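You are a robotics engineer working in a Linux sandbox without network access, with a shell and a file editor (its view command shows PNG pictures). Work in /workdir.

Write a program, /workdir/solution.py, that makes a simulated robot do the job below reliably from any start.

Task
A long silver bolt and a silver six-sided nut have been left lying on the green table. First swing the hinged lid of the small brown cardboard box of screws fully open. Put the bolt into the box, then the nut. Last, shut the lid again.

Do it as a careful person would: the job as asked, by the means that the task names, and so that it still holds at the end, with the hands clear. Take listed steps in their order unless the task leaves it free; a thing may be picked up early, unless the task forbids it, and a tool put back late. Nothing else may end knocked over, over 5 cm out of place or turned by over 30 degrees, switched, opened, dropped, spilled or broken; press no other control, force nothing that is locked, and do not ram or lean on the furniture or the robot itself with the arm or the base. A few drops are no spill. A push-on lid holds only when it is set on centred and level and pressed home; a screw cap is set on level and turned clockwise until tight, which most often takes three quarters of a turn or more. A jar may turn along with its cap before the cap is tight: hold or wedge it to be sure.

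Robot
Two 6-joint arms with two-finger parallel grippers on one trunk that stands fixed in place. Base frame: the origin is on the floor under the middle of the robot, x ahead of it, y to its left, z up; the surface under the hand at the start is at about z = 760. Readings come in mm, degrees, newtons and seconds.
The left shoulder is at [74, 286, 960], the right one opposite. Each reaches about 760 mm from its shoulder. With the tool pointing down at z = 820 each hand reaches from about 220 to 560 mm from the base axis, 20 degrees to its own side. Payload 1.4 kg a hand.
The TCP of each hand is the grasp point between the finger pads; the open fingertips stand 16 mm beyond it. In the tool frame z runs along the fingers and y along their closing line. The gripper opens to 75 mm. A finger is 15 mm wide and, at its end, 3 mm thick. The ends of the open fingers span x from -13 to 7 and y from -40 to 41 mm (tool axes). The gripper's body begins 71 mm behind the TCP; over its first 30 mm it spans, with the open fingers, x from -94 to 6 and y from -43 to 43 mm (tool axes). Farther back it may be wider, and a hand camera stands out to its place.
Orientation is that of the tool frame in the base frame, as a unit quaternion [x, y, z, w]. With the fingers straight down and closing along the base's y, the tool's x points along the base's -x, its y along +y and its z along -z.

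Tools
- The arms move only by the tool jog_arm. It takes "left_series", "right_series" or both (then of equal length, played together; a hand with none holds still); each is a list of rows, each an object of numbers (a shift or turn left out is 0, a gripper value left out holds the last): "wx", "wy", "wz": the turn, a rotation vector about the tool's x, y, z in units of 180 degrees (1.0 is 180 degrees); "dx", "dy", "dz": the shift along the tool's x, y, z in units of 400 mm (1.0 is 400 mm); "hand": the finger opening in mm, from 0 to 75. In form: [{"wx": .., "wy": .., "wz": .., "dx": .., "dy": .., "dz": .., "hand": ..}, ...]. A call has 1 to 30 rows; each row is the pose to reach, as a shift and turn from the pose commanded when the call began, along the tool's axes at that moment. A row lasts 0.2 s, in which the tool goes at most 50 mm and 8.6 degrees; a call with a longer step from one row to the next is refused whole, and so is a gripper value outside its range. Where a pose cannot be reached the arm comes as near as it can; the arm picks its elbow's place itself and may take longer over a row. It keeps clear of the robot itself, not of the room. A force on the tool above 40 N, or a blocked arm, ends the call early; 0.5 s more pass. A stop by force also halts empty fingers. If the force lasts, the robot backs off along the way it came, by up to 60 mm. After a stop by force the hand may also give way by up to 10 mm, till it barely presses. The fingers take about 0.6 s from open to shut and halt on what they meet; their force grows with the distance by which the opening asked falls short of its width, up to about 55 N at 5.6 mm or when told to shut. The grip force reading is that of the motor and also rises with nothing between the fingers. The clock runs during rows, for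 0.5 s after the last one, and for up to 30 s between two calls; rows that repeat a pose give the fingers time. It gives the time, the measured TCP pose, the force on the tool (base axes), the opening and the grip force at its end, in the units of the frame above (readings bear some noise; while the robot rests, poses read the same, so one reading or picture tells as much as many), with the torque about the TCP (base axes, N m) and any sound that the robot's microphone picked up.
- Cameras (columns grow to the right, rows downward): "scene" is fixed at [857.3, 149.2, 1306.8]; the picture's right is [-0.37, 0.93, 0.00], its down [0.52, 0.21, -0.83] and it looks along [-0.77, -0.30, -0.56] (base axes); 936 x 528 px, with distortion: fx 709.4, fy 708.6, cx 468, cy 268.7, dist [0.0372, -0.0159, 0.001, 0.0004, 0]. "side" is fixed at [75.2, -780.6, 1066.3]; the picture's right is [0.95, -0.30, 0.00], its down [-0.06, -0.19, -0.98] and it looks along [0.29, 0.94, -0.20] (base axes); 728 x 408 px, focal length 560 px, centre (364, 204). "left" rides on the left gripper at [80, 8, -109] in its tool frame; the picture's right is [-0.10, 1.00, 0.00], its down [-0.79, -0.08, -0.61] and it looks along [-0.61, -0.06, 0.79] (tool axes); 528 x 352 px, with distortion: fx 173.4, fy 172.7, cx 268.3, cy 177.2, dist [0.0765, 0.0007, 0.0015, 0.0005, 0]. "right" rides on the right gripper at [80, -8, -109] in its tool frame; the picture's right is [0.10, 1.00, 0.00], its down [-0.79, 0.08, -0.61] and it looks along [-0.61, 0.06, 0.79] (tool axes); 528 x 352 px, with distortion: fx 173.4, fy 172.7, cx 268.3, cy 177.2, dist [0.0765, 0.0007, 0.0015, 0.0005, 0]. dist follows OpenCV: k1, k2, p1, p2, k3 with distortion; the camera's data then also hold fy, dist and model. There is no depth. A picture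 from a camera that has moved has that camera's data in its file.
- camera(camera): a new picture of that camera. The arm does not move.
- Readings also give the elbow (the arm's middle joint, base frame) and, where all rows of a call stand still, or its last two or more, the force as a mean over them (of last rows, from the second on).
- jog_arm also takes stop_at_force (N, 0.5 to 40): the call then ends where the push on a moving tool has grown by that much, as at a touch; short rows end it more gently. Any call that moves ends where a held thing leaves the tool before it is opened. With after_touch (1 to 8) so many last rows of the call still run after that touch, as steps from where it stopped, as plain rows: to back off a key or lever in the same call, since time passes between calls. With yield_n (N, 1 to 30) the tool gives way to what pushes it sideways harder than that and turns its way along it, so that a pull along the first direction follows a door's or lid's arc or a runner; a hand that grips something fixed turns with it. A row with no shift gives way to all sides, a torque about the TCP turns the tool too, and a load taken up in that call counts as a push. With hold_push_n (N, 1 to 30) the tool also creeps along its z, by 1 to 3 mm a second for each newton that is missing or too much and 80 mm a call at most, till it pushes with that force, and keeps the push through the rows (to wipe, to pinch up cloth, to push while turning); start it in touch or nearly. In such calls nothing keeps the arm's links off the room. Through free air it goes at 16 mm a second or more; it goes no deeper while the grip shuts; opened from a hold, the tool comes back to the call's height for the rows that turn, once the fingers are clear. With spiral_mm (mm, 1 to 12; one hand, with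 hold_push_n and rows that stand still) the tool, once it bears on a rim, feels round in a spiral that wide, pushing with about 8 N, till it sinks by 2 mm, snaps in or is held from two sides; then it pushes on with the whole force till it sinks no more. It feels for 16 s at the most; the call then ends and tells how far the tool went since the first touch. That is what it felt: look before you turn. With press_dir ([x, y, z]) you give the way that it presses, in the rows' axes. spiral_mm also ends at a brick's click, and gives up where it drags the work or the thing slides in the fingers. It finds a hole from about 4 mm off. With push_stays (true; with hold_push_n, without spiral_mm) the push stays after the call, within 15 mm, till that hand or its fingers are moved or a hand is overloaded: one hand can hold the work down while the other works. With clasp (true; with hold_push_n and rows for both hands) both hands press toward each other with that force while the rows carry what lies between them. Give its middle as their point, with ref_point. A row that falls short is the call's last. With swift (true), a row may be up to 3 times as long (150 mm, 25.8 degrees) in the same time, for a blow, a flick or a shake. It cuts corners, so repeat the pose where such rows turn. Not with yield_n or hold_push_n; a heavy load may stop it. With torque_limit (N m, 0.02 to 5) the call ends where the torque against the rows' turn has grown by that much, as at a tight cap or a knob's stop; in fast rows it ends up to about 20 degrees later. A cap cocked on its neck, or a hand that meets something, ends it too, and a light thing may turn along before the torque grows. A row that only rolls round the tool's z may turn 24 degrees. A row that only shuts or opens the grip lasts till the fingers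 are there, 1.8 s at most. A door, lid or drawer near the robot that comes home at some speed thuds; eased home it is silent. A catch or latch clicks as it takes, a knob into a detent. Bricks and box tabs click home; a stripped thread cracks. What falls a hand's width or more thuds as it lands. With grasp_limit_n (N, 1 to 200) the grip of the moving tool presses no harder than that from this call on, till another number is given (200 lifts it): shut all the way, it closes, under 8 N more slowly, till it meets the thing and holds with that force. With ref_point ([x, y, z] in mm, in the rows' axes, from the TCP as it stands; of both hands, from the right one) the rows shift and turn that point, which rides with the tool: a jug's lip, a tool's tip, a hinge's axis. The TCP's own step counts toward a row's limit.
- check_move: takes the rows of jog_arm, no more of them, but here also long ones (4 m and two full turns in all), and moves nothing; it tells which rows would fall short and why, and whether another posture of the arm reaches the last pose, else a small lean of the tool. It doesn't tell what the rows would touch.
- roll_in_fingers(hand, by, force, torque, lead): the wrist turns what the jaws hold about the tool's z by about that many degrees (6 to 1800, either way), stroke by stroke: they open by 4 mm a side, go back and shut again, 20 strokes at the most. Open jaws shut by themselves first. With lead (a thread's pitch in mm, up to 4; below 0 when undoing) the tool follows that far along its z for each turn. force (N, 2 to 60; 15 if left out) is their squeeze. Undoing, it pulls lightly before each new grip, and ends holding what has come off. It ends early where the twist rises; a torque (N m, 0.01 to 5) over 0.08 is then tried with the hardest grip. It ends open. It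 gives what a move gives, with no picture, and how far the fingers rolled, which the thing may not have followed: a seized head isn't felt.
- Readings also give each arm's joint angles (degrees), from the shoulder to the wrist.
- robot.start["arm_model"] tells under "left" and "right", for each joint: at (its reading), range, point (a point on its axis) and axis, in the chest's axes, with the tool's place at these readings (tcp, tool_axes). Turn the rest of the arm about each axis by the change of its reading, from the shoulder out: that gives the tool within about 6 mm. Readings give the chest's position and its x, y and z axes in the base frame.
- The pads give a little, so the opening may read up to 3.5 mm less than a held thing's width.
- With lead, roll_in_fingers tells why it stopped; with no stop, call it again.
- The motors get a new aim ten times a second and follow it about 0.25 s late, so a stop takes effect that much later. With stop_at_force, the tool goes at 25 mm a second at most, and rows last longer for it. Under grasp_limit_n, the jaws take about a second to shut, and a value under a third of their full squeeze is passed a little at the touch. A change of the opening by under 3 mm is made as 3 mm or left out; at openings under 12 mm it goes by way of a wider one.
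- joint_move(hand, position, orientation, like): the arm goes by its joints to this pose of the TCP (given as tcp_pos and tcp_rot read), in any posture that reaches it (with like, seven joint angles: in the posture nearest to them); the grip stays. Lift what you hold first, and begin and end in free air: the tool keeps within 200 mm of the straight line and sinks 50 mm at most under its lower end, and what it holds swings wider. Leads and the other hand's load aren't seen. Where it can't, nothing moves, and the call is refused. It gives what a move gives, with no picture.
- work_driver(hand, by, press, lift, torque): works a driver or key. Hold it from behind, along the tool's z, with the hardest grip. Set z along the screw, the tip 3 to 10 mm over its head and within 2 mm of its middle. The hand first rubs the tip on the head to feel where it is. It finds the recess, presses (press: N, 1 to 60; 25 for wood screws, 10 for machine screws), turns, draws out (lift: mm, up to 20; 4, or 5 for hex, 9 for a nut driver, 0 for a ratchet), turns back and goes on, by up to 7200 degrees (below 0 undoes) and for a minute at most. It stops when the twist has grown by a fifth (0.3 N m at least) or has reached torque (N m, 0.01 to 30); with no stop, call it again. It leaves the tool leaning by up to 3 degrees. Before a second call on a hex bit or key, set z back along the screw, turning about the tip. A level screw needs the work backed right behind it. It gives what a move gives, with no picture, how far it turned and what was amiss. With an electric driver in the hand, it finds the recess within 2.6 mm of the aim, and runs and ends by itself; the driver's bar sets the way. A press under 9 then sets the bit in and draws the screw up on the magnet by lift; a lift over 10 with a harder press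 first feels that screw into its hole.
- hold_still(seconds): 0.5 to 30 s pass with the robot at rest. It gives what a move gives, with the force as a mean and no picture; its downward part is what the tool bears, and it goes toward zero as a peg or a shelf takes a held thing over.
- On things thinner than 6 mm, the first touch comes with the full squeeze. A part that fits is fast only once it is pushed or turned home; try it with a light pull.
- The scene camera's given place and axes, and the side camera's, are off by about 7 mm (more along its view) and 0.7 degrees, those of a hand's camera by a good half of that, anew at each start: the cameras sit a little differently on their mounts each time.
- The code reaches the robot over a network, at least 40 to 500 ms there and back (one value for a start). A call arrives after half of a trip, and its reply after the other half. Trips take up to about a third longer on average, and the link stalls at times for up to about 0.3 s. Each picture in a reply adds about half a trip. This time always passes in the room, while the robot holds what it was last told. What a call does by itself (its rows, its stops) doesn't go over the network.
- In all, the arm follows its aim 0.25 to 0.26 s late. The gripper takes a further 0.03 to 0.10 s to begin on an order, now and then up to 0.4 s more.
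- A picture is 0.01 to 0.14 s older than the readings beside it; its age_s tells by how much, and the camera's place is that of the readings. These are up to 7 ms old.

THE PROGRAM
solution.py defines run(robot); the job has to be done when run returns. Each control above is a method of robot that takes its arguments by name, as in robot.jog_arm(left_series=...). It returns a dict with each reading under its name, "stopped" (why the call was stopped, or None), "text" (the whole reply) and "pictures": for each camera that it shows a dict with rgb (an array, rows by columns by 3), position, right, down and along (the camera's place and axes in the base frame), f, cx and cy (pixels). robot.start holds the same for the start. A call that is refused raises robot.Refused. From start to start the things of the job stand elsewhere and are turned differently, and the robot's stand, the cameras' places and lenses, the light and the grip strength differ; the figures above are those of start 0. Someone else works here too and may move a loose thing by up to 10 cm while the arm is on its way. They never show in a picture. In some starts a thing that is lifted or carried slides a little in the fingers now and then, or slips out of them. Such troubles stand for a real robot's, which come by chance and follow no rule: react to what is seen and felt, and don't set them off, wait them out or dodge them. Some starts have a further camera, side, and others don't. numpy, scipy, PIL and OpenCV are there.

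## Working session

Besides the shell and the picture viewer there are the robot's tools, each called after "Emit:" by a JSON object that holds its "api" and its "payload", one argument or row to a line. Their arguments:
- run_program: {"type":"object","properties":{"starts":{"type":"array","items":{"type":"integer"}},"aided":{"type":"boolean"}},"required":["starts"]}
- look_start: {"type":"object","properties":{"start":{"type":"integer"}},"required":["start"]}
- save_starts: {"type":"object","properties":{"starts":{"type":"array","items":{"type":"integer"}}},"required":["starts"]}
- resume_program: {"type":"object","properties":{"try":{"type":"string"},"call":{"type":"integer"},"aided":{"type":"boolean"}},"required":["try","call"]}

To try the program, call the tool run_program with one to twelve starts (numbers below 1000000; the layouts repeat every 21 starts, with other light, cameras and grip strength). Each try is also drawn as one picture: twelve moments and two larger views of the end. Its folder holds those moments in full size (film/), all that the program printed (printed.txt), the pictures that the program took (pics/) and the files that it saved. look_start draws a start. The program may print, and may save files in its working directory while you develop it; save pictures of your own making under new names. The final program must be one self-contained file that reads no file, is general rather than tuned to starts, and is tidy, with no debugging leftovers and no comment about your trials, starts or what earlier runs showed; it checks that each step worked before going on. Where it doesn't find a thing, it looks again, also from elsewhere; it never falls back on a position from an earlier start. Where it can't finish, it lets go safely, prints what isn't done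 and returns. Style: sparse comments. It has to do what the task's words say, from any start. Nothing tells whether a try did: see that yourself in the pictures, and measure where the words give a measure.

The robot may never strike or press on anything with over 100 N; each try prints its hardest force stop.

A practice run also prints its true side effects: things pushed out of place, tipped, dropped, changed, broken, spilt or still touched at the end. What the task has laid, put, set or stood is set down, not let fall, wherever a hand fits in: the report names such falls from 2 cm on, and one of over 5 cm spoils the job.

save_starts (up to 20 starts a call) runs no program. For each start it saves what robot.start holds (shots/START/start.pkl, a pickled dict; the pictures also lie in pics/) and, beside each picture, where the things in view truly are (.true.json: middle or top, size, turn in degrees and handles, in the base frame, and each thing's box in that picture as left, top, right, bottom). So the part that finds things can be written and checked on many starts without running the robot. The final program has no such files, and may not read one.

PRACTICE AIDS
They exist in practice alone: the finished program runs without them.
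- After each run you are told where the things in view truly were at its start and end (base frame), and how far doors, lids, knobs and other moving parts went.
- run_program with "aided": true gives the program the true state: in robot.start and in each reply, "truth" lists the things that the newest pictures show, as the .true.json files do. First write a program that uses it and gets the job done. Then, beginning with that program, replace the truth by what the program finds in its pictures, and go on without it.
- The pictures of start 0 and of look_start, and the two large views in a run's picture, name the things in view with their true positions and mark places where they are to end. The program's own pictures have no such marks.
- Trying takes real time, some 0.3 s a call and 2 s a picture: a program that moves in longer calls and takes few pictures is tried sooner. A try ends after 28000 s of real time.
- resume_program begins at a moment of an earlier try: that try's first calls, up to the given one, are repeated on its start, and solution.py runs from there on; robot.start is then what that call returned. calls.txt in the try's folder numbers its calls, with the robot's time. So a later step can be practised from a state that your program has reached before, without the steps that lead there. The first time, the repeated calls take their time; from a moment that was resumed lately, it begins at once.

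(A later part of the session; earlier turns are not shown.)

```bash
cd /workdir/dev; ls; wc -l p*.py dbg.py; cat build.sh; cat p1_geom.py p2_arm.py
```

```text
a0.png
a1.png
a2.png
base.py
build.sh
col.py
common.py
dbg.py
e1.py
e2.py
e3.py
e4.py
fits.pkl
fk.py
g1.py
g2.py
g3.py
g4.py
g5.py
k0.py
lay.py
lib0.py
m0.png
m1.png
p1_geom.py
p2_arm.py
p3_view.py
p4_parts.py
p5_plan.py
p6_job.py
pics.py
rows.pkl
t1.py
t2.py
t3.py
t4.py
t5.py
t6.py
t7.py
t8.py
t9.py
tr.sh
v0.py
  238 p1_geom.py
  124 p2_arm.py
  266 p3_view.py
   89 p4_parts.py
  268 p5_plan.py
  361 p6_job.py
    8 pics.py
   68 dbg.py
 1422 total
#!/bin/bash
cd /workdir/dev
if [ "$1" = final ]; then cat p1_geom.py p2_arm.py p3_view.py p4_parts.py p5_plan.py p6_job.py > ../solution.py
else cat p1_geom.py p2_arm.py p3_view.py p4_parts.py p5_plan.py p6_job.py dbg.py > ../solution.py; fi
python -m py_compile ../solution.py
"""Open the box of screws, put the bolt and then the nut into it, and shut it.

Lengths are in mm, angles in degrees. The box's frame has its origin under the middle of
the box, x from the tab toward the hinge and y along the hinge.
"""
from collections import namedtuple
from itertools import product

import cv2
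import numpy as np
from scipy.ndimage import binary_opening, distance_transform_edt, map_coordinates
from scipy.spatial.transform import Rotation

TABLE = 760.0
UP = np.array([0.0, 0.0, 1.0])
SIDES = {"left": 1, "right": -1}

BOX = np.array([36.0, 56.0, 50.0])  # half depth, half length, height
HINGE = np.array([BOX[0], 0.0, BOX[2]])
TAB_REACH, TAB_HALF, CARD = 44.0, 12.0, 1.2
LID_OPEN = 115.0
LID_ANGLES = (0, 12, 25, 40, 55, 70, 85, 100, 115)

# length and top as it lies; width: between the fingers; opening: for the approach
Part = namedtuple("Part", "name length top width opening")
BOLT = Part("bolt", 58.0, 10.0, 10.0, 28.0)
NUT = Part("nut", 18.0, 8.0, 16.0, 34.0)
Sighting = namedtuple("Sighting", "part centre yaw whole weight")

WIDE = 75.0
TIP = np.array([1.5, 0.0, 16.0])
# A finger's outline as its hand camera sees it; y counts outward from the pad.
FINGER_OUTLINE = np.array([[9.0, 15.6, -36.8], [9.0, 6.4, -14.3], [8.4, 1.2, 16.9],
                           [3.1, 0.0, 16.0], [-6.0, 0.0, 15.4], [-37.9, 1.2, -21.5]])
# Slices through a finger: z, front x, thickness. Its back is at x = 7.
FINGER_SLICES = [(16, -4, 2), (6, -13, 3), (-4, -22, 5), (-14, -32, 7), (-24, -41, 11),
                 (-34, -52, 16), (-44, -72, 21), (-52, -96, 26), (-64, -96, 28)]
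# Blocks of the hand above the fingers: lowest and highest corner.
HAND_BLOCKS = [((-94, -46, -88), (8, 46, -62)), ((-90, -30, -115), (-10, 30, -88)),
               ((-76, -32, -200), (-12, 32, -115))]


class Stuck(Exception):
    """A step could not be done."""


def rot(axis, angle):
    return Rotation.from_euler(axis, angle, degrees=True).as_matrix()


def turn(vector):
    return Rotation.from_rotvec(vector, degrees=True).as_matrix()


def turn_of(matrix):
    return Rotation.from_matrix(matrix).as_rotvec(degrees=True)


def aim(yaw, pitch=0.0, roll=0.0):
    """Fingers down and the camera behind them, facing yaw; pitch swings the tips forward."""
    return rot("z", yaw) @ rot("y", -pitch) @ rot("x", roll) @ np.diag([-1.0, 1.0, -1.0])


def norm(v):
    return np.linalg.norm(v, axis=-1)


def ramp(x, zero, one):
    return np.clip((x - zero) / (one - zero), 0, 1)


def wrap(angle, period=360.0):
    return (angle + period / 2) % period - period / 2


def sample(image, u):
    if image.ndim == 3:
        return np.stack([sample(image[..., c], u) for c in range(3)], -1)
    return map_coordinates(image, [u[..., 1], u[..., 0]], order=1, mode="nearest")


def on_lid(radius, angle, along=0.0):
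    return HINGE + rot("y", angle) @ [-radius, along, 0.0]


def box_quads(angle):
    """Four walls, the floor, the lid and its tab."""
    a, b, h = BOX
    foot = np.array([[-a, -b], [a, -b], [a, b], [-a, b]])
    tab = np.array([[-TAB_REACH, -TAB_HALF], [-a, -TAB_HALF], [-a, TAB_HALF], [-TAB_REACH, TAB_HALF]])
    quads = [[[*p, 0], [*q, 0], [*q, h], [*p, h]] for p, q in zip(foot, np.roll(foot, -1, 0))]
    quads.append(np.c_[foot, np.zeros(4)])
    quads += [(np.c_[flap, np.full(4, h + CARD)] - HINGE) @ rot("y", angle).T + HINGE for flap in (foot, tab)]
    return np.array(quads, float)


def box_edges(angle):
    """Points along the box's edges, and the edges' directions there."""
    quads = box_quads(angle)
    lid, tab = quads[5:]
    ends = [(wall[0], wall[k]) for wall in quads[:4] for k in (1, 3)]
    outline = [*lid, tab[2], tab[3], tab[0], tab[1], lid[0]]
    ends += zip(outline, outline[1:])
    if angle > 6:
        ends += [(quads[i, 3], quads[i, 2]) for i in (0, 2, 3)]
    points, directions = [], []
    for a, b in ends:
        length = norm(b - a)
        steps = np.linspace(2.5, length - 2.5, max(2, int(length / 3.5)))
        points += [a + s * (b - a) / length for s in steps]
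        directions += [(b - a) / length] * len(steps)
    return np.array(points), np.array(directions)


def first_hit(quads, eye, points):
    """The share of the way from eye to each point at which a quad is met."""
    corner = quads[:, 0]
    e1, e2 = quads[:, 1] - corner, quads[:, 3] - corner
    normal, ray = np.cross(e1, e2), points - eye
    t = ((corner - eye) * normal).sum(1) / (ray @ normal.T + 1e-9)
    hit = eye + t[..., None] * ray[:, None] - corner
    a, b = ((hit * e).sum(-1) / (e * e).sum(1) for e in (e1, e2))
    return np.where((t > 0) & (abs(a - 0.5) <= 0.5) & (abs(b - 0.5) <= 0.5), t, np.inf).min(1)


def block_corners(low, high):
    return np.array([[x, y, z] for x in (low[0], high[0]) for y in (low[1], high[1]) for z in (low[2], high[2])], float)


class Chain:
    """Kinematics of one arm, for one posture or a stack of them."""

    def __init__(self, model, chest, chest_axes):
        self.used = [i for i, axis in enumerate(model["axis"]) if np.any(axis)]
        axes = Rotation.from_matrix(np.transpose(chest_axes)).as_matrix()
        self.axis = np.array(model["axis"])[self.used] @ axes.T
        self.axis /= norm(self.axis)[:, None]
        self.point = np.array(model["point"])[self.used] @ axes.T + chest
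        self.home = np.array(model["at"])[self.used]
        self.limits = np.array(model["range"])[self.used].T
        self.tcp = axes @ model["tcp"] + chest
        self.tool = axes @ Rotation.from_matrix(np.transpose(model["tool_axes"])).as_matrix()
        self.skew = np.array([np.cross(np.eye(3), a) for a in self.axis])

    def joints(self, q):
        angle = np.radians(q - self.home)[..., None, None]
        turns = np.eye(3) + np.sin(angle) * self.skew + (1 - np.cos(angle)) * (self.skew @ self.skew)
        R = np.broadcast_to(np.eye(3), q.shape[:-1] + (3, 3))
        shift, axes, points = 0.0, [], []
        for j in range(6):
            axes.append(R @ self.axis[j])
            points.append(R @ self.point[j] + shift)
            R = R @ turns[..., j, :, :]
            shift = points[-1] - R @ self.point[j]
        return R @ self.tcp + shift, R @ self.tool, axes, points

    def forward(self, q):
        return self.joints(q)[:2]

    def inverse(self, p, R, seed):
        """Joint angles for a pose, and how far they stay from their limits (below 0: out of reach)."""
        q = np.array(np.broadcast_to(seed, np.shape(p)[:-1] + (6,)), float)
        for _ in range(16):
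            at, axes_at, axes, points = self.joints(q)
            axes, points = np.stack(axes, -2), np.stack(points, -2)
            Jt = np.concatenate([np.radians(np.cross(axes, at[..., None, :] - points)), axes], -1)
            twist = turn_of((R @ axes_at.swapaxes(-1, -2)).reshape(-1, 3, 3)).reshape(at.shape)
            error = np.concatenate([p - at, twist], -1)
            if norm(error).max() < 0.02:
                break
            step = np.linalg.solve(Jt @ Jt.swapaxes(-1, -2) + 0.002 * np.eye(6), Jt @ error[..., None])[..., 0]
            q += step / np.maximum(1, abs(step).max(-1, keepdims=True) / 30)
        margin = np.minimum(q - self.limits[0], self.limits[1] - q).min(-1)
        return q, np.where(norm(error) < 0.5, margin, -99.0)


class Belief:
    """Kalman filter over the errors of joints and cameras, and over the box's place and lid."""

    def __init__(self):
        self.x, self.P, self.index = np.zeros(0), np.zeros((0, 0)), {}

    def add(self, name, sigma):
        n = len(self.x)
        self.index[name] = np.arange(n, n + len(sigma))
        self.x, self.P = np.pad(self.x, (0, len(sigma))), np.pad(self.P, (0, len(sigma)))
        self.loosen(name, sigma)

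    def get(self, name, x=None):
        return (self.x if x is None else x)[self.index[name]]

    def loosen(self, name, sigma, keep=1.0):
        i = self.index[name]
        self.x[i] *= keep
        self.P[i] *= keep
        self.P[:, i] *= keep
        self.P[i, i] += np.square(sigma)

    def reset(self, name, value, sigma):
        self.loosen(name, sigma, keep=0.0)
        self.x[self.index[name]] = value

    def fit(self, names, match, reaches, start=None):
        """Match a model to a picture, searching less far each round.

        match(x, reach) gives a function for the misses in pixels, and their weights.
        Returns the new state and covariance, without adopting them.
        """
        i = np.concatenate([self.index[name] for name in names])
        prior = np.linalg.inv(self.P[np.ix_(i, i)])
        x = (self.x if start is None else start).copy()
        nudges = 0.01 * np.eye(len(x))[i]
        for reach in reaches:
            miss, weight = match(x, reach)
            for _ in range(3):
                r = miss(x)
                J = np.array([miss(x + nudge) - r for nudge in nudges]) / 0.01
                w = weight / (1 + (4 * r / reach) ** 2) ** 2
                information = prior + (J * w) @ J.T
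                x[i] -= np.linalg.solve(information, J @ (w * r) + prior @ (x - self.x)[i])
        gain = self.P[:, i] @ prior
        shrink = self.P[np.ix_(i, i)] - np.linalg.inv(information)
        P = self.P - gain @ shrink @ gain.T
        return self.x + gain @ (x - self.x)[i], (P + P.T) / 2

    def surprise(self, x):
        return float((x - self.x) @ np.linalg.solve(self.P, x - self.x))

    def box(self, x=None):
        u, v, yaw = self.get("box", x)
        return np.array([u, v, TABLE]), rot("z", yaw)

    def from_box(self, points):
        origin, R = self.box()
        return origin + np.asarray(points, float) @ R.T

    def lid(self, x=None):
        return float(self.get("lid", x)[0])


class Arm:
    """One arm. Its poses are true poses, as far as the belief knows them; q are joint readings."""

    DRAG = np.array([0.12, 0.72, 0.42, 0.38, 0.3, 0.4])  # how far friction holds each joint back
    PLAY = np.array([0.2, 0.3, 0.35, 0.6, 0.5, 0.7])

    def __init__(self, robot, side, belief):
        self.robot, self.side, self.sign, self.belief = robot, side, SIDES[side], belief
        start = robot.start
        self.chain = Chain(start["arm_model"][side], np.array(start["chest position"]), start["chest axes"])
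        picture = start["pictures"][side]
        tool = Rotation.from_quat(start[side + "_tcp_rot"]).as_matrix()
        self.eye = np.array([80.0, 7.5 * self.sign, -109.0])
        self.eye_axes = View.axes_of(picture) @ tool
        belief.add(side + " joints", [1.5, 1.5, 1.5, 2.2, 2.0, 2.2])
        belief.add(side + " play", self.PLAY)
        belief.add(side + " camera", [3.5, 3.5, 3.5, 0.45, 0.45, 0.45])
        self.calibrated = 0.0
        self.read(start)
        self.command, self.heading, self.grip = self.q.copy(), np.zeros(6), self.opening

    def read(self, reply):
        self.q = np.array(reply[self.side + "_joint angles"])[self.chain.used]
        self.opening = reply[self.side + "_grip_width"]

    def offset(self, x=None):
        return self.belief.get(self.side + " joints", x) + self.belief.get(self.side + " play", x)

    def pose(self, q=None, x=None):
        return self.chain.forward((self.q if q is None else np.asarray(q)) + self.offset(x))

    def point(self, in_tool=TIP):
        p, R = self.pose()
        return p + R @ in_tool

    def mount(self, x=None):
        error = self.belief.get(self.side + " camera", x)
        return self.eye + error[:3], self.eye_axes @ turn(error[3:]).T

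    def solve(self, point, R, in_tool=TIP, seed=None):
        """Readings that bring a point of the tool to a place, and their margin to the limits."""
        p = point - R @ in_tool
        if seed is None:
            toward = p - self.chain.point[0]
            azimuth = np.degrees(np.arctan2(toward[..., 1], toward[..., 0]))
            facing = np.degrees(np.arctan2(-R[..., 1, 0], -R[..., 0, 0]))
            seed = np.zeros(p.shape[:-1] + (6,)) + [0, 35, 90, 55, 90, 0]
            seed[..., 0] = azimuth * np.sign(self.chain.axis[0, 2])
            seed[..., 5] = wrap(facing - azimuth) * self.sign
        q, _ = self.chain.inverse(p, R, seed)
        reached = norm(self.chain.forward(q)[0] - p) < 1
        q = q - self.offset()
        margin = np.minimum(q - self.chain.limits[0], self.chain.limits[1] - q).min(-1)
        return q, np.where(reached, margin, -99.0)

    def line(self, point, R, in_tool=TIP, start=None):
        """Readings along a straight way, or None where it is out of reach."""
        start = self.q if start is None else start
        p0, R0 = self.pose(start)
        p0, twist = p0 + R0 @ in_tool, turn_of(R @ R0.T)
        n = int(max(norm(point - p0) / 15, norm(twist) / 8)) + 1
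        share = np.arange(1, n + 1)[:, None] / n
        q, margin = self.solve(p0 + share * (point - p0), turn(share * twist) @ R0, in_tool, start)
        return q if margin.min() > 0 else None

    def between(self, waypoints, step):
        rows, last = [], self.q
        for q in waypoints:
            p, R = self.chain.forward(np.linspace(last, q, 5))
            length = norm(np.diff(p, axis=0)).max() * 4
            angle = norm(turn_of(R[1:] @ R[:-1].swapaxes(1, 2))).max() * 4
            rows += list(np.linspace(last, q, int(max(length / step, angle / 4.5)) + 2)[1:])
            last = q
        return rows

    def follow(self, waypoints, step=25.0, grip=None, rest=0, **options):
        """Go through the waypoints, leading each joint by its drag. Returns why it was stopped, if it was."""
        self.grip = self.grip if grip is None else float(grip)
        rows = self.between(waypoints, step)
        rows += rows[-1:] * rest
        for first in range(0, len(rows), 30):
            lead, last, commands = self.command - self.q, self.q.copy(), []
            for q in rows[first:first + 30]:
                moving = abs(q - last) > 0.12
                heading = np.where(moving, np.sign(q - last), self.heading)
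                lead = np.where(heading != self.heading, heading * self.DRAG, lead)
                last, self.heading = np.where(moving, q, last), heading
                commands.append(last + lead)
            stopped = self.send(np.array(commands), options)
            if stopped:
                return stopped
        return None

    def send(self, commands, options):
        p0, R0 = self.chain.forward(self.command)
        p, R = self.chain.forward(commands)
        values = np.c_[(p - p0) @ R0 / 400, turn_of(R0.T @ R) / 180]
        rows = [dict(zip(("dx", "dy", "dz", "wx", "wy", "wz"), v.tolist()), hand=self.grip) for v in values]
        before = self.q
        reply = self.robot.jog_arm(**{self.side + "_series": rows}, **options)
        self.read(reply)
        self.command = commands[-1]
        if reply["stopped"] or abs(self.command - self.q).max() > 3.5:
            self.command, self.heading = self.q.copy(), np.zeros(6)
        keep = np.exp(-(norm(self.q - before) + 0.5) / 60)
        self.belief.loosen(self.side + " play", self.PLAY * np.sqrt(1 - keep ** 2), keep)
        return reply["stopped"]

    def set_grip(self, opening, **options):
        self.grip = float(opening)
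        return self.send(np.array([self.command] * 3), options)

    def go(self, point, R, in_tool=TIP, step=25.0, within=None, **options):
        """Straight move, corrected until the point is within the given distance."""
        for _ in range(4):
            way = self.line(point, R, in_tool)
            if way is None:
                raise Stuck("a pose is out of reach")
            stopped = self.follow(way, step, **options)
            if stopped or within is None or norm(self.point(in_tool) - point) < within:
                return stopped
        return None
```

```bash
cd /workdir/dev; cat p6_job.py
```

```text
class Job:
    def __init__(self, robot):
        self.robot, self.belief = robot, Belief()
        self.belief.add("box", [30, 30, 10])
        self.belief.add("lid", [2])
        self.arms = {side: Arm(robot, side, self.belief) for side in SIDES}
        self.room = Room(self.belief)
        self.cameras = sorted(robot.start["pictures"], key=lambda name: name in SIDES)
        self.known = False
        self.holder = None
        self.inside = {}
        self.todo = ["open the lid", "put in the bolt", "put in the nut", "shut the lid"]

    # Seeing

    def view(self, name, picture=None):
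        arm = self.arms.get(name)
        view = View(name, picture or self.robot.camera(camera=name)["pictures"][name], self.belief, arm)
        if arm and arm is not self.holder and arm.calibrated < 2:
            arm.calibrated += fit_fingers(view)
        return view

    def look(self, *names, lid_moved=False):
        """Bring box and lid up to date, with the other cameras too if need be. Returns the views, or None."""
        views = [self.view(name) for name in names]
        angles = LID_ANGLES if lid_moved else [self.belief.lid()]
        if self.known and track_box(views, angles):
            return views
        views += [self.view(name) for name in self.cameras if name not in names]
        yaws = self.belief.get("box")[2] + np.arange(-30, 31, 15) if self.known else range(-180, 180, 15)
        if not (self.known and track_box(views, LID_ANGLES) or find_box(views, yaws, angles)
                or not lid_moved and find_box(views, yaws, LID_ANGLES)):
            return None
        self.known = True
        return views

    def take_stock(self, views):
        """Note where there is room, and where the parts that are still out lie."""
        for view in views:
            self.room.carve(view)
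        sightings = [s for view in views for s in find_parts(view)]
        for part in (BOLT, NUT):
            sighting = likeliest(sightings, part)
            if sighting and part not in self.inside:
                self.room.parts[part] = sighting

    def survey(self):
        """Step back and look at everything."""
        for arm in self.arms.values():
            self.park(arm)
        views = self.look(*self.cameras, lid_moved=self.known)
        for arm in self.lookouts() if views is None else ():
            views = self.look(arm.side, lid_moved=True)
            if views:
                self.park(arm)
                break
        if views is None:
            raise Stuck("the box is not in sight")
        self.take_stock(views)

    def lookouts(self):
        """Take the hands to other viewpoints, one after the other."""
        for arm in self.arms.values():
            for x, y, yaw in ((400, 270, 10), (360, 60, -10), (470, 130, -80)):
                q, margin = arm.solve(np.array([x, y * arm.sign, TABLE + 170]), aim(yaw * arm.sign, 15))
                if margin > 2 and (not self.known or self.room.risk(arm, q, WIDE, lid=self.belief.lid()) < 0.3):
                    self.travel(arm, q, WIDE)
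                    yield arm
            self.park(arm)

    def persist(self, find):
        """Look from other places too, until find() gives something."""
        result = find()
        for arm in self.lookouts() if result is None else ():
            self.take_stock([self.view(arm.side)])
            result = find()
            if result is not None:
                break
        return result

    def seen_in_box(self, part):
        move = plan_peering(self.room, self.arms.values(), self.belief.lid())
        views = move and self.begin(move, NUT.opening) and self.look(move.arm.side)
        place = find_in_box(views[0], part) if views else None
        if place is not None:
            self.inside[part] = place
        return place is not None

    # Moving

    def travel(self, arm, goal, grip, load=None, skip=None):
        """Returns whether the arm got there."""
        way = [goal]
        if self.known:
            opening = max(grip, arm.opening)
            way = plan_travel(self.room, arm, goal, opening, lid=self.belief.lid(), load=load, skip=skip, margin=18.0)
        stopped = arm.follow(way, 35.0 if load is None else 20.0, grip)
        return not stopped and norm(arm.pose()[0] - arm.pose(goal)[0]) < 20

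    def park(self, arm):
        q, _ = arm.solve(np.array([320.0, 315.0 * arm.sign, TABLE + 190]), aim(-10 * arm.sign, 30))
        for _ in range(2):
            if abs(arm.q - q).max() > 6:
                self.travel(arm, q, WIDE)

    def begin(self, move, grip, **conditions):
        """Bring the move's arm to its first point, with the other arm out of the way."""
        for arm in self.arms.values():
            if arm is not move.arm:
                self.park(arm)
        return self.travel(move.arm, move.arm.solve(move.way[0], move.R, move.in_tool)[0], grip, **conditions)

    def sweep(self, move, points, step=10.0):
        arm = move.arm
        q, margin = arm.solve(np.array(points), np.array([move.R] * len(points)), move.in_tool, arm.q)
        return margin.min() > 0 and not arm.follow(q, step)

    def box_stayed(self, arm):
        """Look again. Returns how far the box has shifted, or None if that calls for a new plan."""
        before, lid = self.belief.get("box"), self.belief.lid()
        seen = self.look(arm.side, "scene")
        change = self.belief.get("box") - before
        if seen and norm(change[:2]) < 10 and abs(change[2]) < 5 and abs(self.belief.lid() - lid) < 8:
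            return np.append(change[:2], 0)
        return None

    # The lid

    def open_lid(self):
        for _ in range(6):
            if self.belief.lid() > LID_OPEN - 4:
                return
            self.lift_lid()
            self.survey()
        raise Stuck("the lid does not open")

    def lift_lid(self):
        belief = self.belief
        move = self.persist(lambda: plan_opening(self.room, self.arms.values(), belief.lid()))
        if move is None:
            raise Stuck("the lid's tab is out of reach")
        arm, start = move.arm, 0 if belief.lid() < 23 else belief.lid() - 15
        if not self.begin(move, WIDE):
            return
        shift = np.zeros(3)
        for point, within in zip(move.way[1:3], (1.5, None)):
            change = self.box_stayed(arm)
            if change is None:
                return
            shift += change
            arm.go(point + shift, move.R, move.in_tool, step=7.0, within=within)
        for end in (50, 104):
            if end > start:
                if not (self.sweep(move, belief.from_box(opening_arc(start, end)))
                        and self.look(arm.side, "scene", lid_moved=True) and belief.lid() > end - 20):
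                    return
                start = end
        for _ in range(3):
            rest = LID_OPEN - 1 - belief.lid()
            if rest < 1.5:
                break
            push = belief.from_box(on_lid(66, LID_OPEN - 1)) - belief.from_box(on_lid(66, belief.lid()))
            arm.go(arm.point(move.in_tool) + push, move.R, move.in_tool, step=4.0)
            belief.reset("lid", belief.lid() + rest / 2, 5.0)
            self.look(arm.side, "scene")
        self.sweep(move, [belief.from_box(on_lid(72, 80))])

    def shut_lid(self):
        for _ in range(6):
            if self.belief.lid() < 2.5:
                return
            self.lower_lid()
            self.survey()
        raise Stuck("the lid does not shut")

    def lower_lid(self):
        move = self.persist(lambda: plan_shutting(self.room, self.arms.values(), self.belief.lid()))
        if move is None:
            raise Stuck("the lid is out of reach")
        arm = move.arm
        shift = self.box_stayed(arm) if self.begin(move, WIDE) else None
        if shift is None:
            return
        way = move.way + shift
        arm.go(way[0], move.R, move.in_tool, step=8.0, within=3.0)
        if self.sweep(move, way[1:-2], 7.0) and self.sweep(move, [*way[-2:], way[-1] - 2 * UP], 2.0):
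            self.belief.reset("lid", 0.0, 5.0)
        self.sweep(move, [way[-1] + 40 * UP], 15.0)

    # The parts

    def drop_for(self, arm, part, pitch):
        lid = self.belief.lid() if self.belief.lid() > 100 else LID_OPEN
        nut = self.room.parts.get(NUT)
        other = 34 if nut and nut.centre[1] > self.belief.get("box")[1] else -34
        return plan_drop(self.room, arm, part, pitch, lid, self.inside.get(BOLT, other))

    def grasp_for_box(self, part):
        return plan_grasp(self.room, self.arms.values(), self.room.parts[part], max(self.belief.lid(), LID_OPEN),
                          lambda arm, pitch: self.drop_for(arm, part, pitch))

    def grasp_for_shift(self, part):
        return plan_grasp(self.room, self.arms.values(), self.room.parts[part], self.belief.lid(),
                          lambda arm, pitch: plan_shift(self.room, arm, part, pitch))

    def spot(self, view, part, reach):
        """See a part again near where it was; it is forgotten if it isn't there."""
        before = self.room.parts.pop(part)
        near = [s for s in find_parts(view) if s.part is part and norm(s.centre - before.centre) < reach]
        if near:
            self.room.parts[part] = min(near, key=lambda s: norm(s.centre - before.centre) + 30 * (not s.whole))
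        return self.room.parts.get(part)

    def hover(self, part, plan):
        """Bring a hand over a part. Returns the move that will take it, or None."""
        for _ in range(4):
            move, before = plan(part), self.room.parts[part]
            views = move and self.begin(move, part.opening) and self.look(move.arm.side, "scene")
            sighting = views and self.spot(views[0], part, 140)
            if not sighting:
                return None
            self.room.carve(views[0])
            twist = wrap(sighting.yaw - before.yaw, 180 if part is BOLT else 60)
            if norm(sighting.centre - before.centre) < 6 and abs(twist) < 8:
                return move._replace(R=rot("z", twist) @ move.R)
        return None

    def pick(self, part, plan):
        """Take a part off the table. Returns the move that did it, or None."""
        move = self.hover(part, plan)
        if move is None:
            return None
        arm, R, pad = move.arm, move.R, move.in_tool
        spot = grasp_spot(self.room.parts[part], R, move.pitch)
        for height in (24, 6):
            arm.go(spot + way_up(R) * height, R, pad, step=10.0, within=1.8)
            sighting = self.spot(self.view(arm.side), part, 12)
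            if sighting is None:
                arm.go(move.way[0], R, pad)
                return None
            if sighting.whole:
                spot = grasp_spot(sighting, R, move.pitch)
        arm.go(spot - 5 * UP, R, pad, step=5.0)
        arm.set_grip(0)
        self.holder = arm
        del self.room.parts[part]
        arm.go(spot + way_up(R) * 30, R, pad, step=8.0)
        if self.holds(part):
            return move
        self.let_go()
        return None

    def holds(self, part):
        return 5 < self.holder.opening < part.width + 5

    def let_go(self):
        """Open the hand that is shut, with what it may hold lowered first."""
        arm, self.holder = self.holder, None
        if arm is None:
            return
        tip, R = arm.point(), arm.pose()[1]
        if arm.opening > 3:
            lowest = np.array([*tip[:2], TABLE + 1])
            arm.go(lowest, R, step=6.0, stop_at_force=15)
        arm.set_grip(arm.opening + 10)
        arm.go(tip + UP * max(TABLE + 60 - tip[2], 0), R)

    def set_down(self, part, move, shift=0.0):
        """Lower the part along the move's way, open a little and rise. Returns whether it was held to the end."""
        arm, way = move.arm, np.array(move.way) + shift
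        arm.go(way[0], move.R, move.in_tool, step=10.0, within=2.5)
        for point in way[1:]:
            if not self.holds(part):
                break
            arm.go(point, move.R, move.in_tool, step=8.0)
        held = self.holds(part)
        arm.set_grip(arm.opening + 8)
        self.holder = None
        arm.go(way[0], move.R, move.in_tool, step=10.0)
        return held

    def carry_to_box(self, part, grasp):
        """Returns whether the part was set down in the box."""
        arm = grasp.arm
        for _ in range(4):
            move = self.drop_for(arm, part, grasp.pitch)
            if move is None:
                break
            arrived = self.begin(move, 0, load=load_balls(part, grasp.pitch))
            if not self.holds(part):
                break
            shift = self.box_stayed(arm)
            if arrived and shift is not None:
                return self.set_down(part, move, shift)
        self.let_go()
        return False

    def shift_part(self, part):
        """Lay a part where it can be taken with the lid open."""
        grasp = self.pick(part, self.grasp_for_shift)
        if grasp:
            move = plan_shift(self.room, grasp.arm, part, grasp.pitch)
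            if move and self.begin(move, 0, load=load_balls(part, grasp.pitch)):
                self.set_down(part, move)
            self.let_go()
        self.survey()

    def clear_the_way(self):
        for part in (BOLT, NUT):
            for _ in range(3):
                if part in self.inside or not self.persist(lambda: self.room.parts.get(part)) or self.grasp_for_box(part):
                    break
                self.persist(lambda: self.grasp_for_shift(part))
                self.shift_part(part)

    def put_in(self, part):
        handled = False
        for _ in range(8):
            self.open_lid()
            if part not in self.room.parts and handled and self.seen_in_box(part):
                return
            if self.persist(lambda: self.room.parts.get(part)) is None:
                if handled:
                    return
                raise Stuck(f"the {part.name} is not in sight")
            if self.grasp_for_box(part) is None:
                if self.grasp_for_shift(part) is None:
                    self.shut_lid()
                self.clear_the_way()
                continue
            grasp = self.pick(part, self.grasp_for_box)
            handled = handled or grasp is not None
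            if grasp and self.carry_to_box(part, grasp):
                self.seen_in_box(part)
            self.survey()
            if part in self.inside:
                return
        raise Stuck(f"the {part.name} could not be brought into the box")

    def work(self):
        views = [self.view(name, picture) for name, picture in self.robot.start["pictures"].items()]
        self.known = find_box(sorted(views, key=lambda view: view.name != "scene"), range(-180, 180, 15), [0])
        if self.known:
            self.take_stock(views)
        self.survey()
        self.clear_the_way()
        for step in (self.open_lid, lambda: self.put_in(BOLT), lambda: self.put_in(NUT), self.shut_lid):
            step()
            self.todo.pop(0)


def run(robot):
    job = Job(robot)
    try:
        job.work()
        print("Done: the bolt and the nut are in the box, and its lid is shut.")
    except (Stuck, robot.Refused) as trouble:
        print(f"Not done: {', '.join(job.todo)} ({trouble}).")
        job.let_go()
```

```bash
cd /workdir/dev; cat p5_plan.py
```

```text
def fill_with_balls(low, high, spacing):
    axes = [np.linspace(a + 0.4 * spacing, b - 0.4 * spacing, max(2, round((b - a) / spacing))) for a, b in zip(low, high)]
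    return [[*centre, 0.55 * spacing] for centre in product(*axes)]


def hand_balls(opening, sign):
    """The hand as balls (tool x, y, z, radius): its fingers, and the rest."""
    heights, fronts, thicks = np.array(FINGER_SLICES, float)[::-1].T
    fingers = []
    for z in np.arange(15.0, -64, -5):
        front, thick = np.interp(z, heights, fronts), np.interp(z, heights, thicks)
        for x, side in product(np.linspace(front + 1, 6, int((7 - front) / 6) + 2), (1, -1)):
            fingers += [[x, side * (opening / 2 + y), z, 1.5] for y in (1.0, thick - 1)]
    rest = [[x, 7.5 * sign, -109, 8] for x in range(0, 70, 10)] + [[80, 7.5 * sign, -116, 22]]
    for block, spacing in zip(HAND_BLOCKS, (12, 16, 22)):
        rest += fill_with_balls(*block, spacing)
    return np.array(fingers), np.array(rest, float)


def part_balls(part, centre, axis):
    half = max(part.length / 2 - 9, 0)
    return np.array([[*(centre + s * axis), 10] for s in np.linspace(-half, half, int(half / 4) + 1)])


def lying(sighting):
    return part_balls(sighting.part, sighting.centre + UP * 7, rot("z", sighting.yaw)[:, 0])


class Room:
    """What the arms must keep clear of. Clutter is all that was never seen in front of the green table."""

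    CELL = 8.0
    CORNER = np.array([240.0, -560.0, TABLE + 4])

    def __init__(self, belief):
        self.belief = belief
        self.cells = self.CORNER + self.CELL * np.moveaxis(np.indices((62, 140, 28)), 0, -1)
        self.free = np.zeros(self.cells.shape[:3], bool)
        self.clutter = None
        self.parts = {}

    def carve(self, view):
        left = ~self.free
        u = view.pixels(self.cells[left], view.pose())
        green = cv2.morphologyEx(view.green * (view.smooth[..., 1] > 20), cv2.MORPH_OPEN, np.ones((3, 3), np.uint8))
        self.free[left] = view.visible(u) & (sample(green, u) > 0.8)
        self.clutter = None

    def to_clutter(self, points):
        if self.clutter is None:
            origin, R = self.belief.box()
            by_box = (abs(((self.cells[:, :, 0] - origin) @ R)[..., :2]) < BOX[:2] + 25).all(-1)
            self.free[by_box, 0] = True
            table = self.free[:, :, 0]
            taken = binary_opening(np.pad(~table & (table.cumsum(0) > 0), 4, "edge"), np.ones((5, 5)))[4:-4, 4:-4]
            solid = np.pad(taken[..., None] & ~self.free, ((0, 0), (0, 0), (0, 12)))
            solid[-1, :, 0] = True
            self.clutter = (distance_transform_edt(~solid) - 0.5) * self.CELL
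        return map_coordinates(self.clutter, np.moveaxis((points - self.CORNER) / self.CELL, -1, 0), order=1, mode="nearest")

    def to_box(self, points, radius, lid):
        origin, R = self.belief.box()
        local, quads = (points - origin) @ R, box_quads(lid)
        gaps = np.maximum(quads.min((0, 1)) - local, local - quads.max((0, 1))).max(-1)
        near = gaps < radius + 30
        gaps[near] = np.inf
        for quad in quads:
            edges, offset = quad[[1, 3]] - quad[0], local[near] - quad[0]
            foot = np.clip(offset @ edges.T / (edges ** 2).sum(1), 0, 1) @ edges
            gaps[near] = np.minimum(gaps[near], norm(offset - foot))
        return gaps - radius - CARD

    def risk(self, arm, q, opening, lid=None, load=None, skip=None, margin=10.0):
        """A cost for each posture: 0 with room to spare, 1 or more where it would touch something."""
        p, R, axes, joints = arm.chain.joints(q + arm.offset())
        fingers, rest = hand_balls(opening, arm.sign)
        balls = np.concatenate([rest, fingers] if load is None else [rest, fingers, load])
        links = [joints[4] + 25 * axes[4], joints[3], 0.7 * joints[3] + 0.3 * joints[2]]
        points = np.concatenate([np.stack(links, -2), p[..., None, :] + balls[:, :3] @ R.swapaxes(-1, -2)], -2)
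        radius = np.concatenate([[42, 48, 40], balls[:, 3]])
        to_base = np.maximum(points[..., 0] - 170, points[..., 2] - 855)
        gaps = [(self.to_clutter(points) - radius, 18.0), (to_base - radius, 20.0),
                ((points[..., 2] - TABLE - radius)[..., :len(rest)], 25.0)]
        if lid is not None:
            gaps.append((self.to_box(points, radius, lid), margin))
        for part, sighting in self.parts.items():
            if part is not skip:
                gaps += [(norm(points - ball[:3]) - radius - ball[3], 6.0) for ball in lying(sighting)]
        return np.max([np.maximum(1 - gap.min(-1) / wanted, 0) ** 2 for gap, wanted in gaps], 0)


Move = namedtuple("Move", "cost arm R in_tool way pitch")


def cheapest(room, options, opening, **conditions):
    """The best move; its own cost is added to those of nearing joint limits and obstacles."""
    ranked = []
    for arm in {option.arm.side: option.arm for option in options}.values():
        mine = [option for option in options if option.arm is arm]
        ways = np.array([option.way for option in mine])
        turns = np.repeat([[option.R] for option in mine], ways.shape[1], 1)
        tools = np.array([option.R @ option.in_tool for option in mine])[:, None]
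        q, margin = arm.solve(ways - tools, turns, np.zeros(3))
        strain = np.maximum(12 - margin.min(1), 0) ** 2 / 40 + np.maximum(35 - q[..., 2].min(1), 0) / 5
        ranked += [(o.cost + s, o, w) for o, s, w, m in zip(mine, strain, q, margin.min(1)) if m > 2]
    best = None
    for cost, option, q in sorted(ranked, key=lambda r: r[0]):
        if best and cost >= best.cost:
            break
        risk = room.risk(option.arm, q, opening, **conditions).max()
        if risk < 1 and (best is None or cost + 10 * risk < best.cost):
            best = option._replace(cost=cost + 10 * risk)
    return best


def pad_point(pitch):
    """The point of the fingertips that goes to the middle of a low part."""
    return TIP + [abs(pitch) / 10 * np.sign(pitch), 0, 0]


def tip_drop(R, in_tool, opening):
    """How far the lowest corner of the fingertips lies under a point of the tool."""
    corners = np.array([[x, y, TIP[2]] for x in (-4, 7) for y in (-opening / 2, opening / 2)])
    return float(((in_tool - corners) @ R[2]).max())


def grip_shift(part, pitch):
    """Along the bolt, the fingers stay clear of the head at whichever end it is."""
    return 0.3 * pitch - 6 if part is BOLT else 0.0


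def grasp_spot(sighting, R, pitch):
    """Where the pad point is when the fingertips, around the part, stand on the table."""
    forward = np.cross(UP, R[:, 1])
    forward *= -np.sign(forward @ R[:, 0]) / norm(forward)
    part = sighting.part
    return sighting.centre + grip_shift(part, pitch) * forward + UP * tip_drop(R, pad_point(pitch), part.width)


def way_up(R):
    """Upward, leaning sideways with the fingers."""
    up = UP - (UP @ R[:, 1]) * R[:, 1]
    return up / up[2]


def load_balls(part, pitch):
    R = aim(0, pitch)
    centre = pad_point(pitch) + np.array([-grip_shift(part, pitch), 0, 7 - tip_drop(R, pad_point(pitch), 0)]) @ R
    return part_balls(part, centre, R[0])


def plan_drop(room, arm, part, pitch, lid, other):
    """How to set a part, gripped with this pitch, on the screws. other: the other part's place along the box."""
    options = []
    places = (12, 0, -12) if part is BOLT else (34, 20, 0, -20, -34)
    for yaw, change, roll, across, along in product((-90, 90), (0, 10, -10), (0, 8, -8, 16, -16), (0, -5, 5), places):
        apart = abs(along - other) > (BOLT.length + NUT.length) / 2 + 4
        R = room.belief.box()[1] @ aim(yaw, pitch + change, roll)
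        spot = grasp_spot(Sighting(part, room.belief.from_box([across, along, 0]), 0, True, 1), R, pitch)
        way = [spot + UP * z for z in (BOX[2] + 25, 45, 9 if apart or part is BOLT else 20)]
        cost = abs(change) / 10 + abs(roll) / 10 + abs(across) / 20 + 3 * (not apart) + (yaw * arm.sign > 0)
        options.append(Move(cost, arm, R, pad_point(pitch), way, pitch))
    return cheapest(room, options, part.width + 8, lid=lid, load=load_balls(part, pitch), skip=part, margin=7.0)


def plan_grasp(room, arms, sighting, lid, then):
    """How to take a part from the table. then(arm, pitch) gives the move that follows, or None."""
    part, options = sighting.part, []
    for arm, pitch in product(arms, (0, 15, 30)):
        if norm(sighting.centre - arm.chain.point[0]) > 720:
            continue
        after = then(arm, pitch)
        if after is None:
            continue
        for spin, roll in product(range(0, 360, 180 if part is BOLT else 30), (0, 8, -8, 16, -16, 24, -24)):
            if part is NUT and abs(roll) > 16:
                continue
            R = aim(sighting.yaw + spin, pitch, roll)
            way = [grasp_spot(sighting, R, pitch) + way_up(R) * z for z in (60, 30, 0)]
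            cost = after.cost + pitch / 12 + (roll / 10) ** 2 + 2 * (spin % 60 > 0) + norm(turn_of(after.R @ R.T)) / 120
            options.append(Move(cost, arm, R, pad_point(pitch), way, pitch))
    return cheapest(room, options, part.opening, lid=lid, skip=part) if options else None


def plan_shift(room, arm, part, pitch):
    """How to lay a part on a free spot beside the box."""
    options = []
    for across, along, yaw in product((-70, -40, -100, -10), (150, 180, 120, 210), (60, 30, 90, 0)):
        centre = room.belief.from_box([across, along * arm.sign, 0])
        if centre[0] > 320:
            R = aim(-yaw * arm.sign, pitch)
            spot = grasp_spot(Sighting(part, centre, 0, True, 1), R, pitch)
            cost = abs(across + 60) / 40 + abs(along - 150) / 40 + abs(yaw - 60) / 40
            options.append(Move(cost, arm, R, pad_point(pitch), [spot + UP * 60, spot], pitch))
    return cheapest(room, options, part.opening + 20, lid=LID_OPEN, load=load_balls(part, pitch), skip=part, margin=30.0)


def finger_tip(R, toward):
    """The inner tip edge of that open finger which lies farther in the given direction."""
    return TIP + [0, np.sign(R[:, 1] @ toward) * WIDE / 2, 0]


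def opening_arc(start, end):
    angles = np.linspace(start, end, int(abs(end - start) / 10) + 2)
    return [on_lid(np.interp(angle, [15, 50], [73, 66]), angle) for angle in angles]


def plan_opening(room, arms, lid):
    """The hand leans forward and lifts the lid's tab with its lower finger."""
    options = []
    if lid < 23:
        way = [[-64, 0, 38], [-52, 0, 36], [-37, 0, 38]] + opening_arc(0, LID_OPEN)[::4]
    else:
        arc = opening_arc(lid - 15, LID_OPEN)
        way = [arc[0] + [-30, 0, 20], arc[0] + [-15, 0, 10], arc[0], arc[-1]]
    for arm, yaw, lean, swing in product(arms, (-90, 90), (55, 45, 65), (0, 15, -15, 30, -30)):
        R = room.belief.box()[1] @ rot("z", swing) @ rot("y", -lean) @ aim(yaw)
        cost = abs(lean - 55) / 8 + abs(swing) / 8 - arm.sign * room.belief.get("box")[1] / 100
        options.append(Move(cost, arm, R, finger_tip(R, -UP), room.belief.from_box(way), 0))
    return cheapest(room, options, WIDE)


def plan_shutting(room, arms, lid):
    """The far finger reaches behind the lid and draws it down."""
    options, box = [], room.belief.box()[1]
    behind = rot("y", lid) @ (18 * UP)
    for arm, yaw, pitch, lean, along in product(arms, (-90, 90), (0, 15, 30, 45), (0, 10, 18), (0, 25)):
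        way = [on_lid(105, lid) + behind, on_lid(62, lid) + behind] + [on_lid(62, a) for a in np.linspace(lid, 0, 9)]
        R = box @ rot("y", -lean) @ aim(yaw, pitch)
        tip = finger_tip(R, box[:, 0]) + [5.5 * (pitch > 0), 0, 0]
        way = room.belief.from_box(np.array(way) + [0, -np.sign(yaw) * along, 0])
        options.append(Move(pitch / 20 + lean / 8 + along / 12, arm, R, tip, way, pitch))
    return cheapest(room, options, WIDE)


def plan_travel(room, arm, goal, opening, **conditions):
    """Waypoints to a posture: straight if that is safe, else by a higher way, nearer to the robot."""
    (p0, R0), (p1, R1) = arm.pose(), arm.pose(goal)
    middle = (arm.q + goal) / 2
    pm, Rm = arm.pose(middle)
    ends = room.risk(arm, np.array([arm.q, goal]), opening, **conditions).max()
    ways = [[goal]]
    for lift, pull in product((0, 30, 70, 120, 170), (0, 80, 160)):
        height = max(min(p0[2], p1[2]), TABLE + BOX[2] + 40) + lift
        stops = [(p0, R0, arm.q), (pm - [pull, 0, 0], Rm, middle), (p1, R1, goal)]
        solved = [arm.solve(np.array([*p[:2], max(p[2], height)]), R, np.zeros(3), seed) for p, R, seed in stops]
        ways.append([q for q, margin in solved if margin > 2] + [goal])
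    best = None
    for way in ways:
        risk = room.risk(arm, np.array(arm.between(way, 12.0)), opening, **conditions)
        cost = max(risk.max(), ends) + risk.mean() / 2
        if risk.max() <= ends + 0.02 and ends < 0.5:
            return way
        if best is None or cost < best[0]:
            best = cost, way
    return best[1]


def plan_peering(room, arms, lid):
    """A place over the box from which the hand camera sees its whole floor."""
    options = []
    for arm, yaw, pitch, lean in product(arms, (-90, 90), (0, 15, 30), (0, 10)):
        R = room.belief.box()[1] @ rot("y", -lean) @ aim(yaw, pitch)
        spot = room.belief.from_box([1.5 * lean, np.sign(yaw) * (10 + 1.5 * pitch), 85 + pitch])
        options.append(Move(pitch / 10 + lean / 10 + norm(arm.point() - spot) / 100, arm, R, TIP, [spot], pitch))
    return cheapest(room, options, NUT.opening, lid=lid)
```

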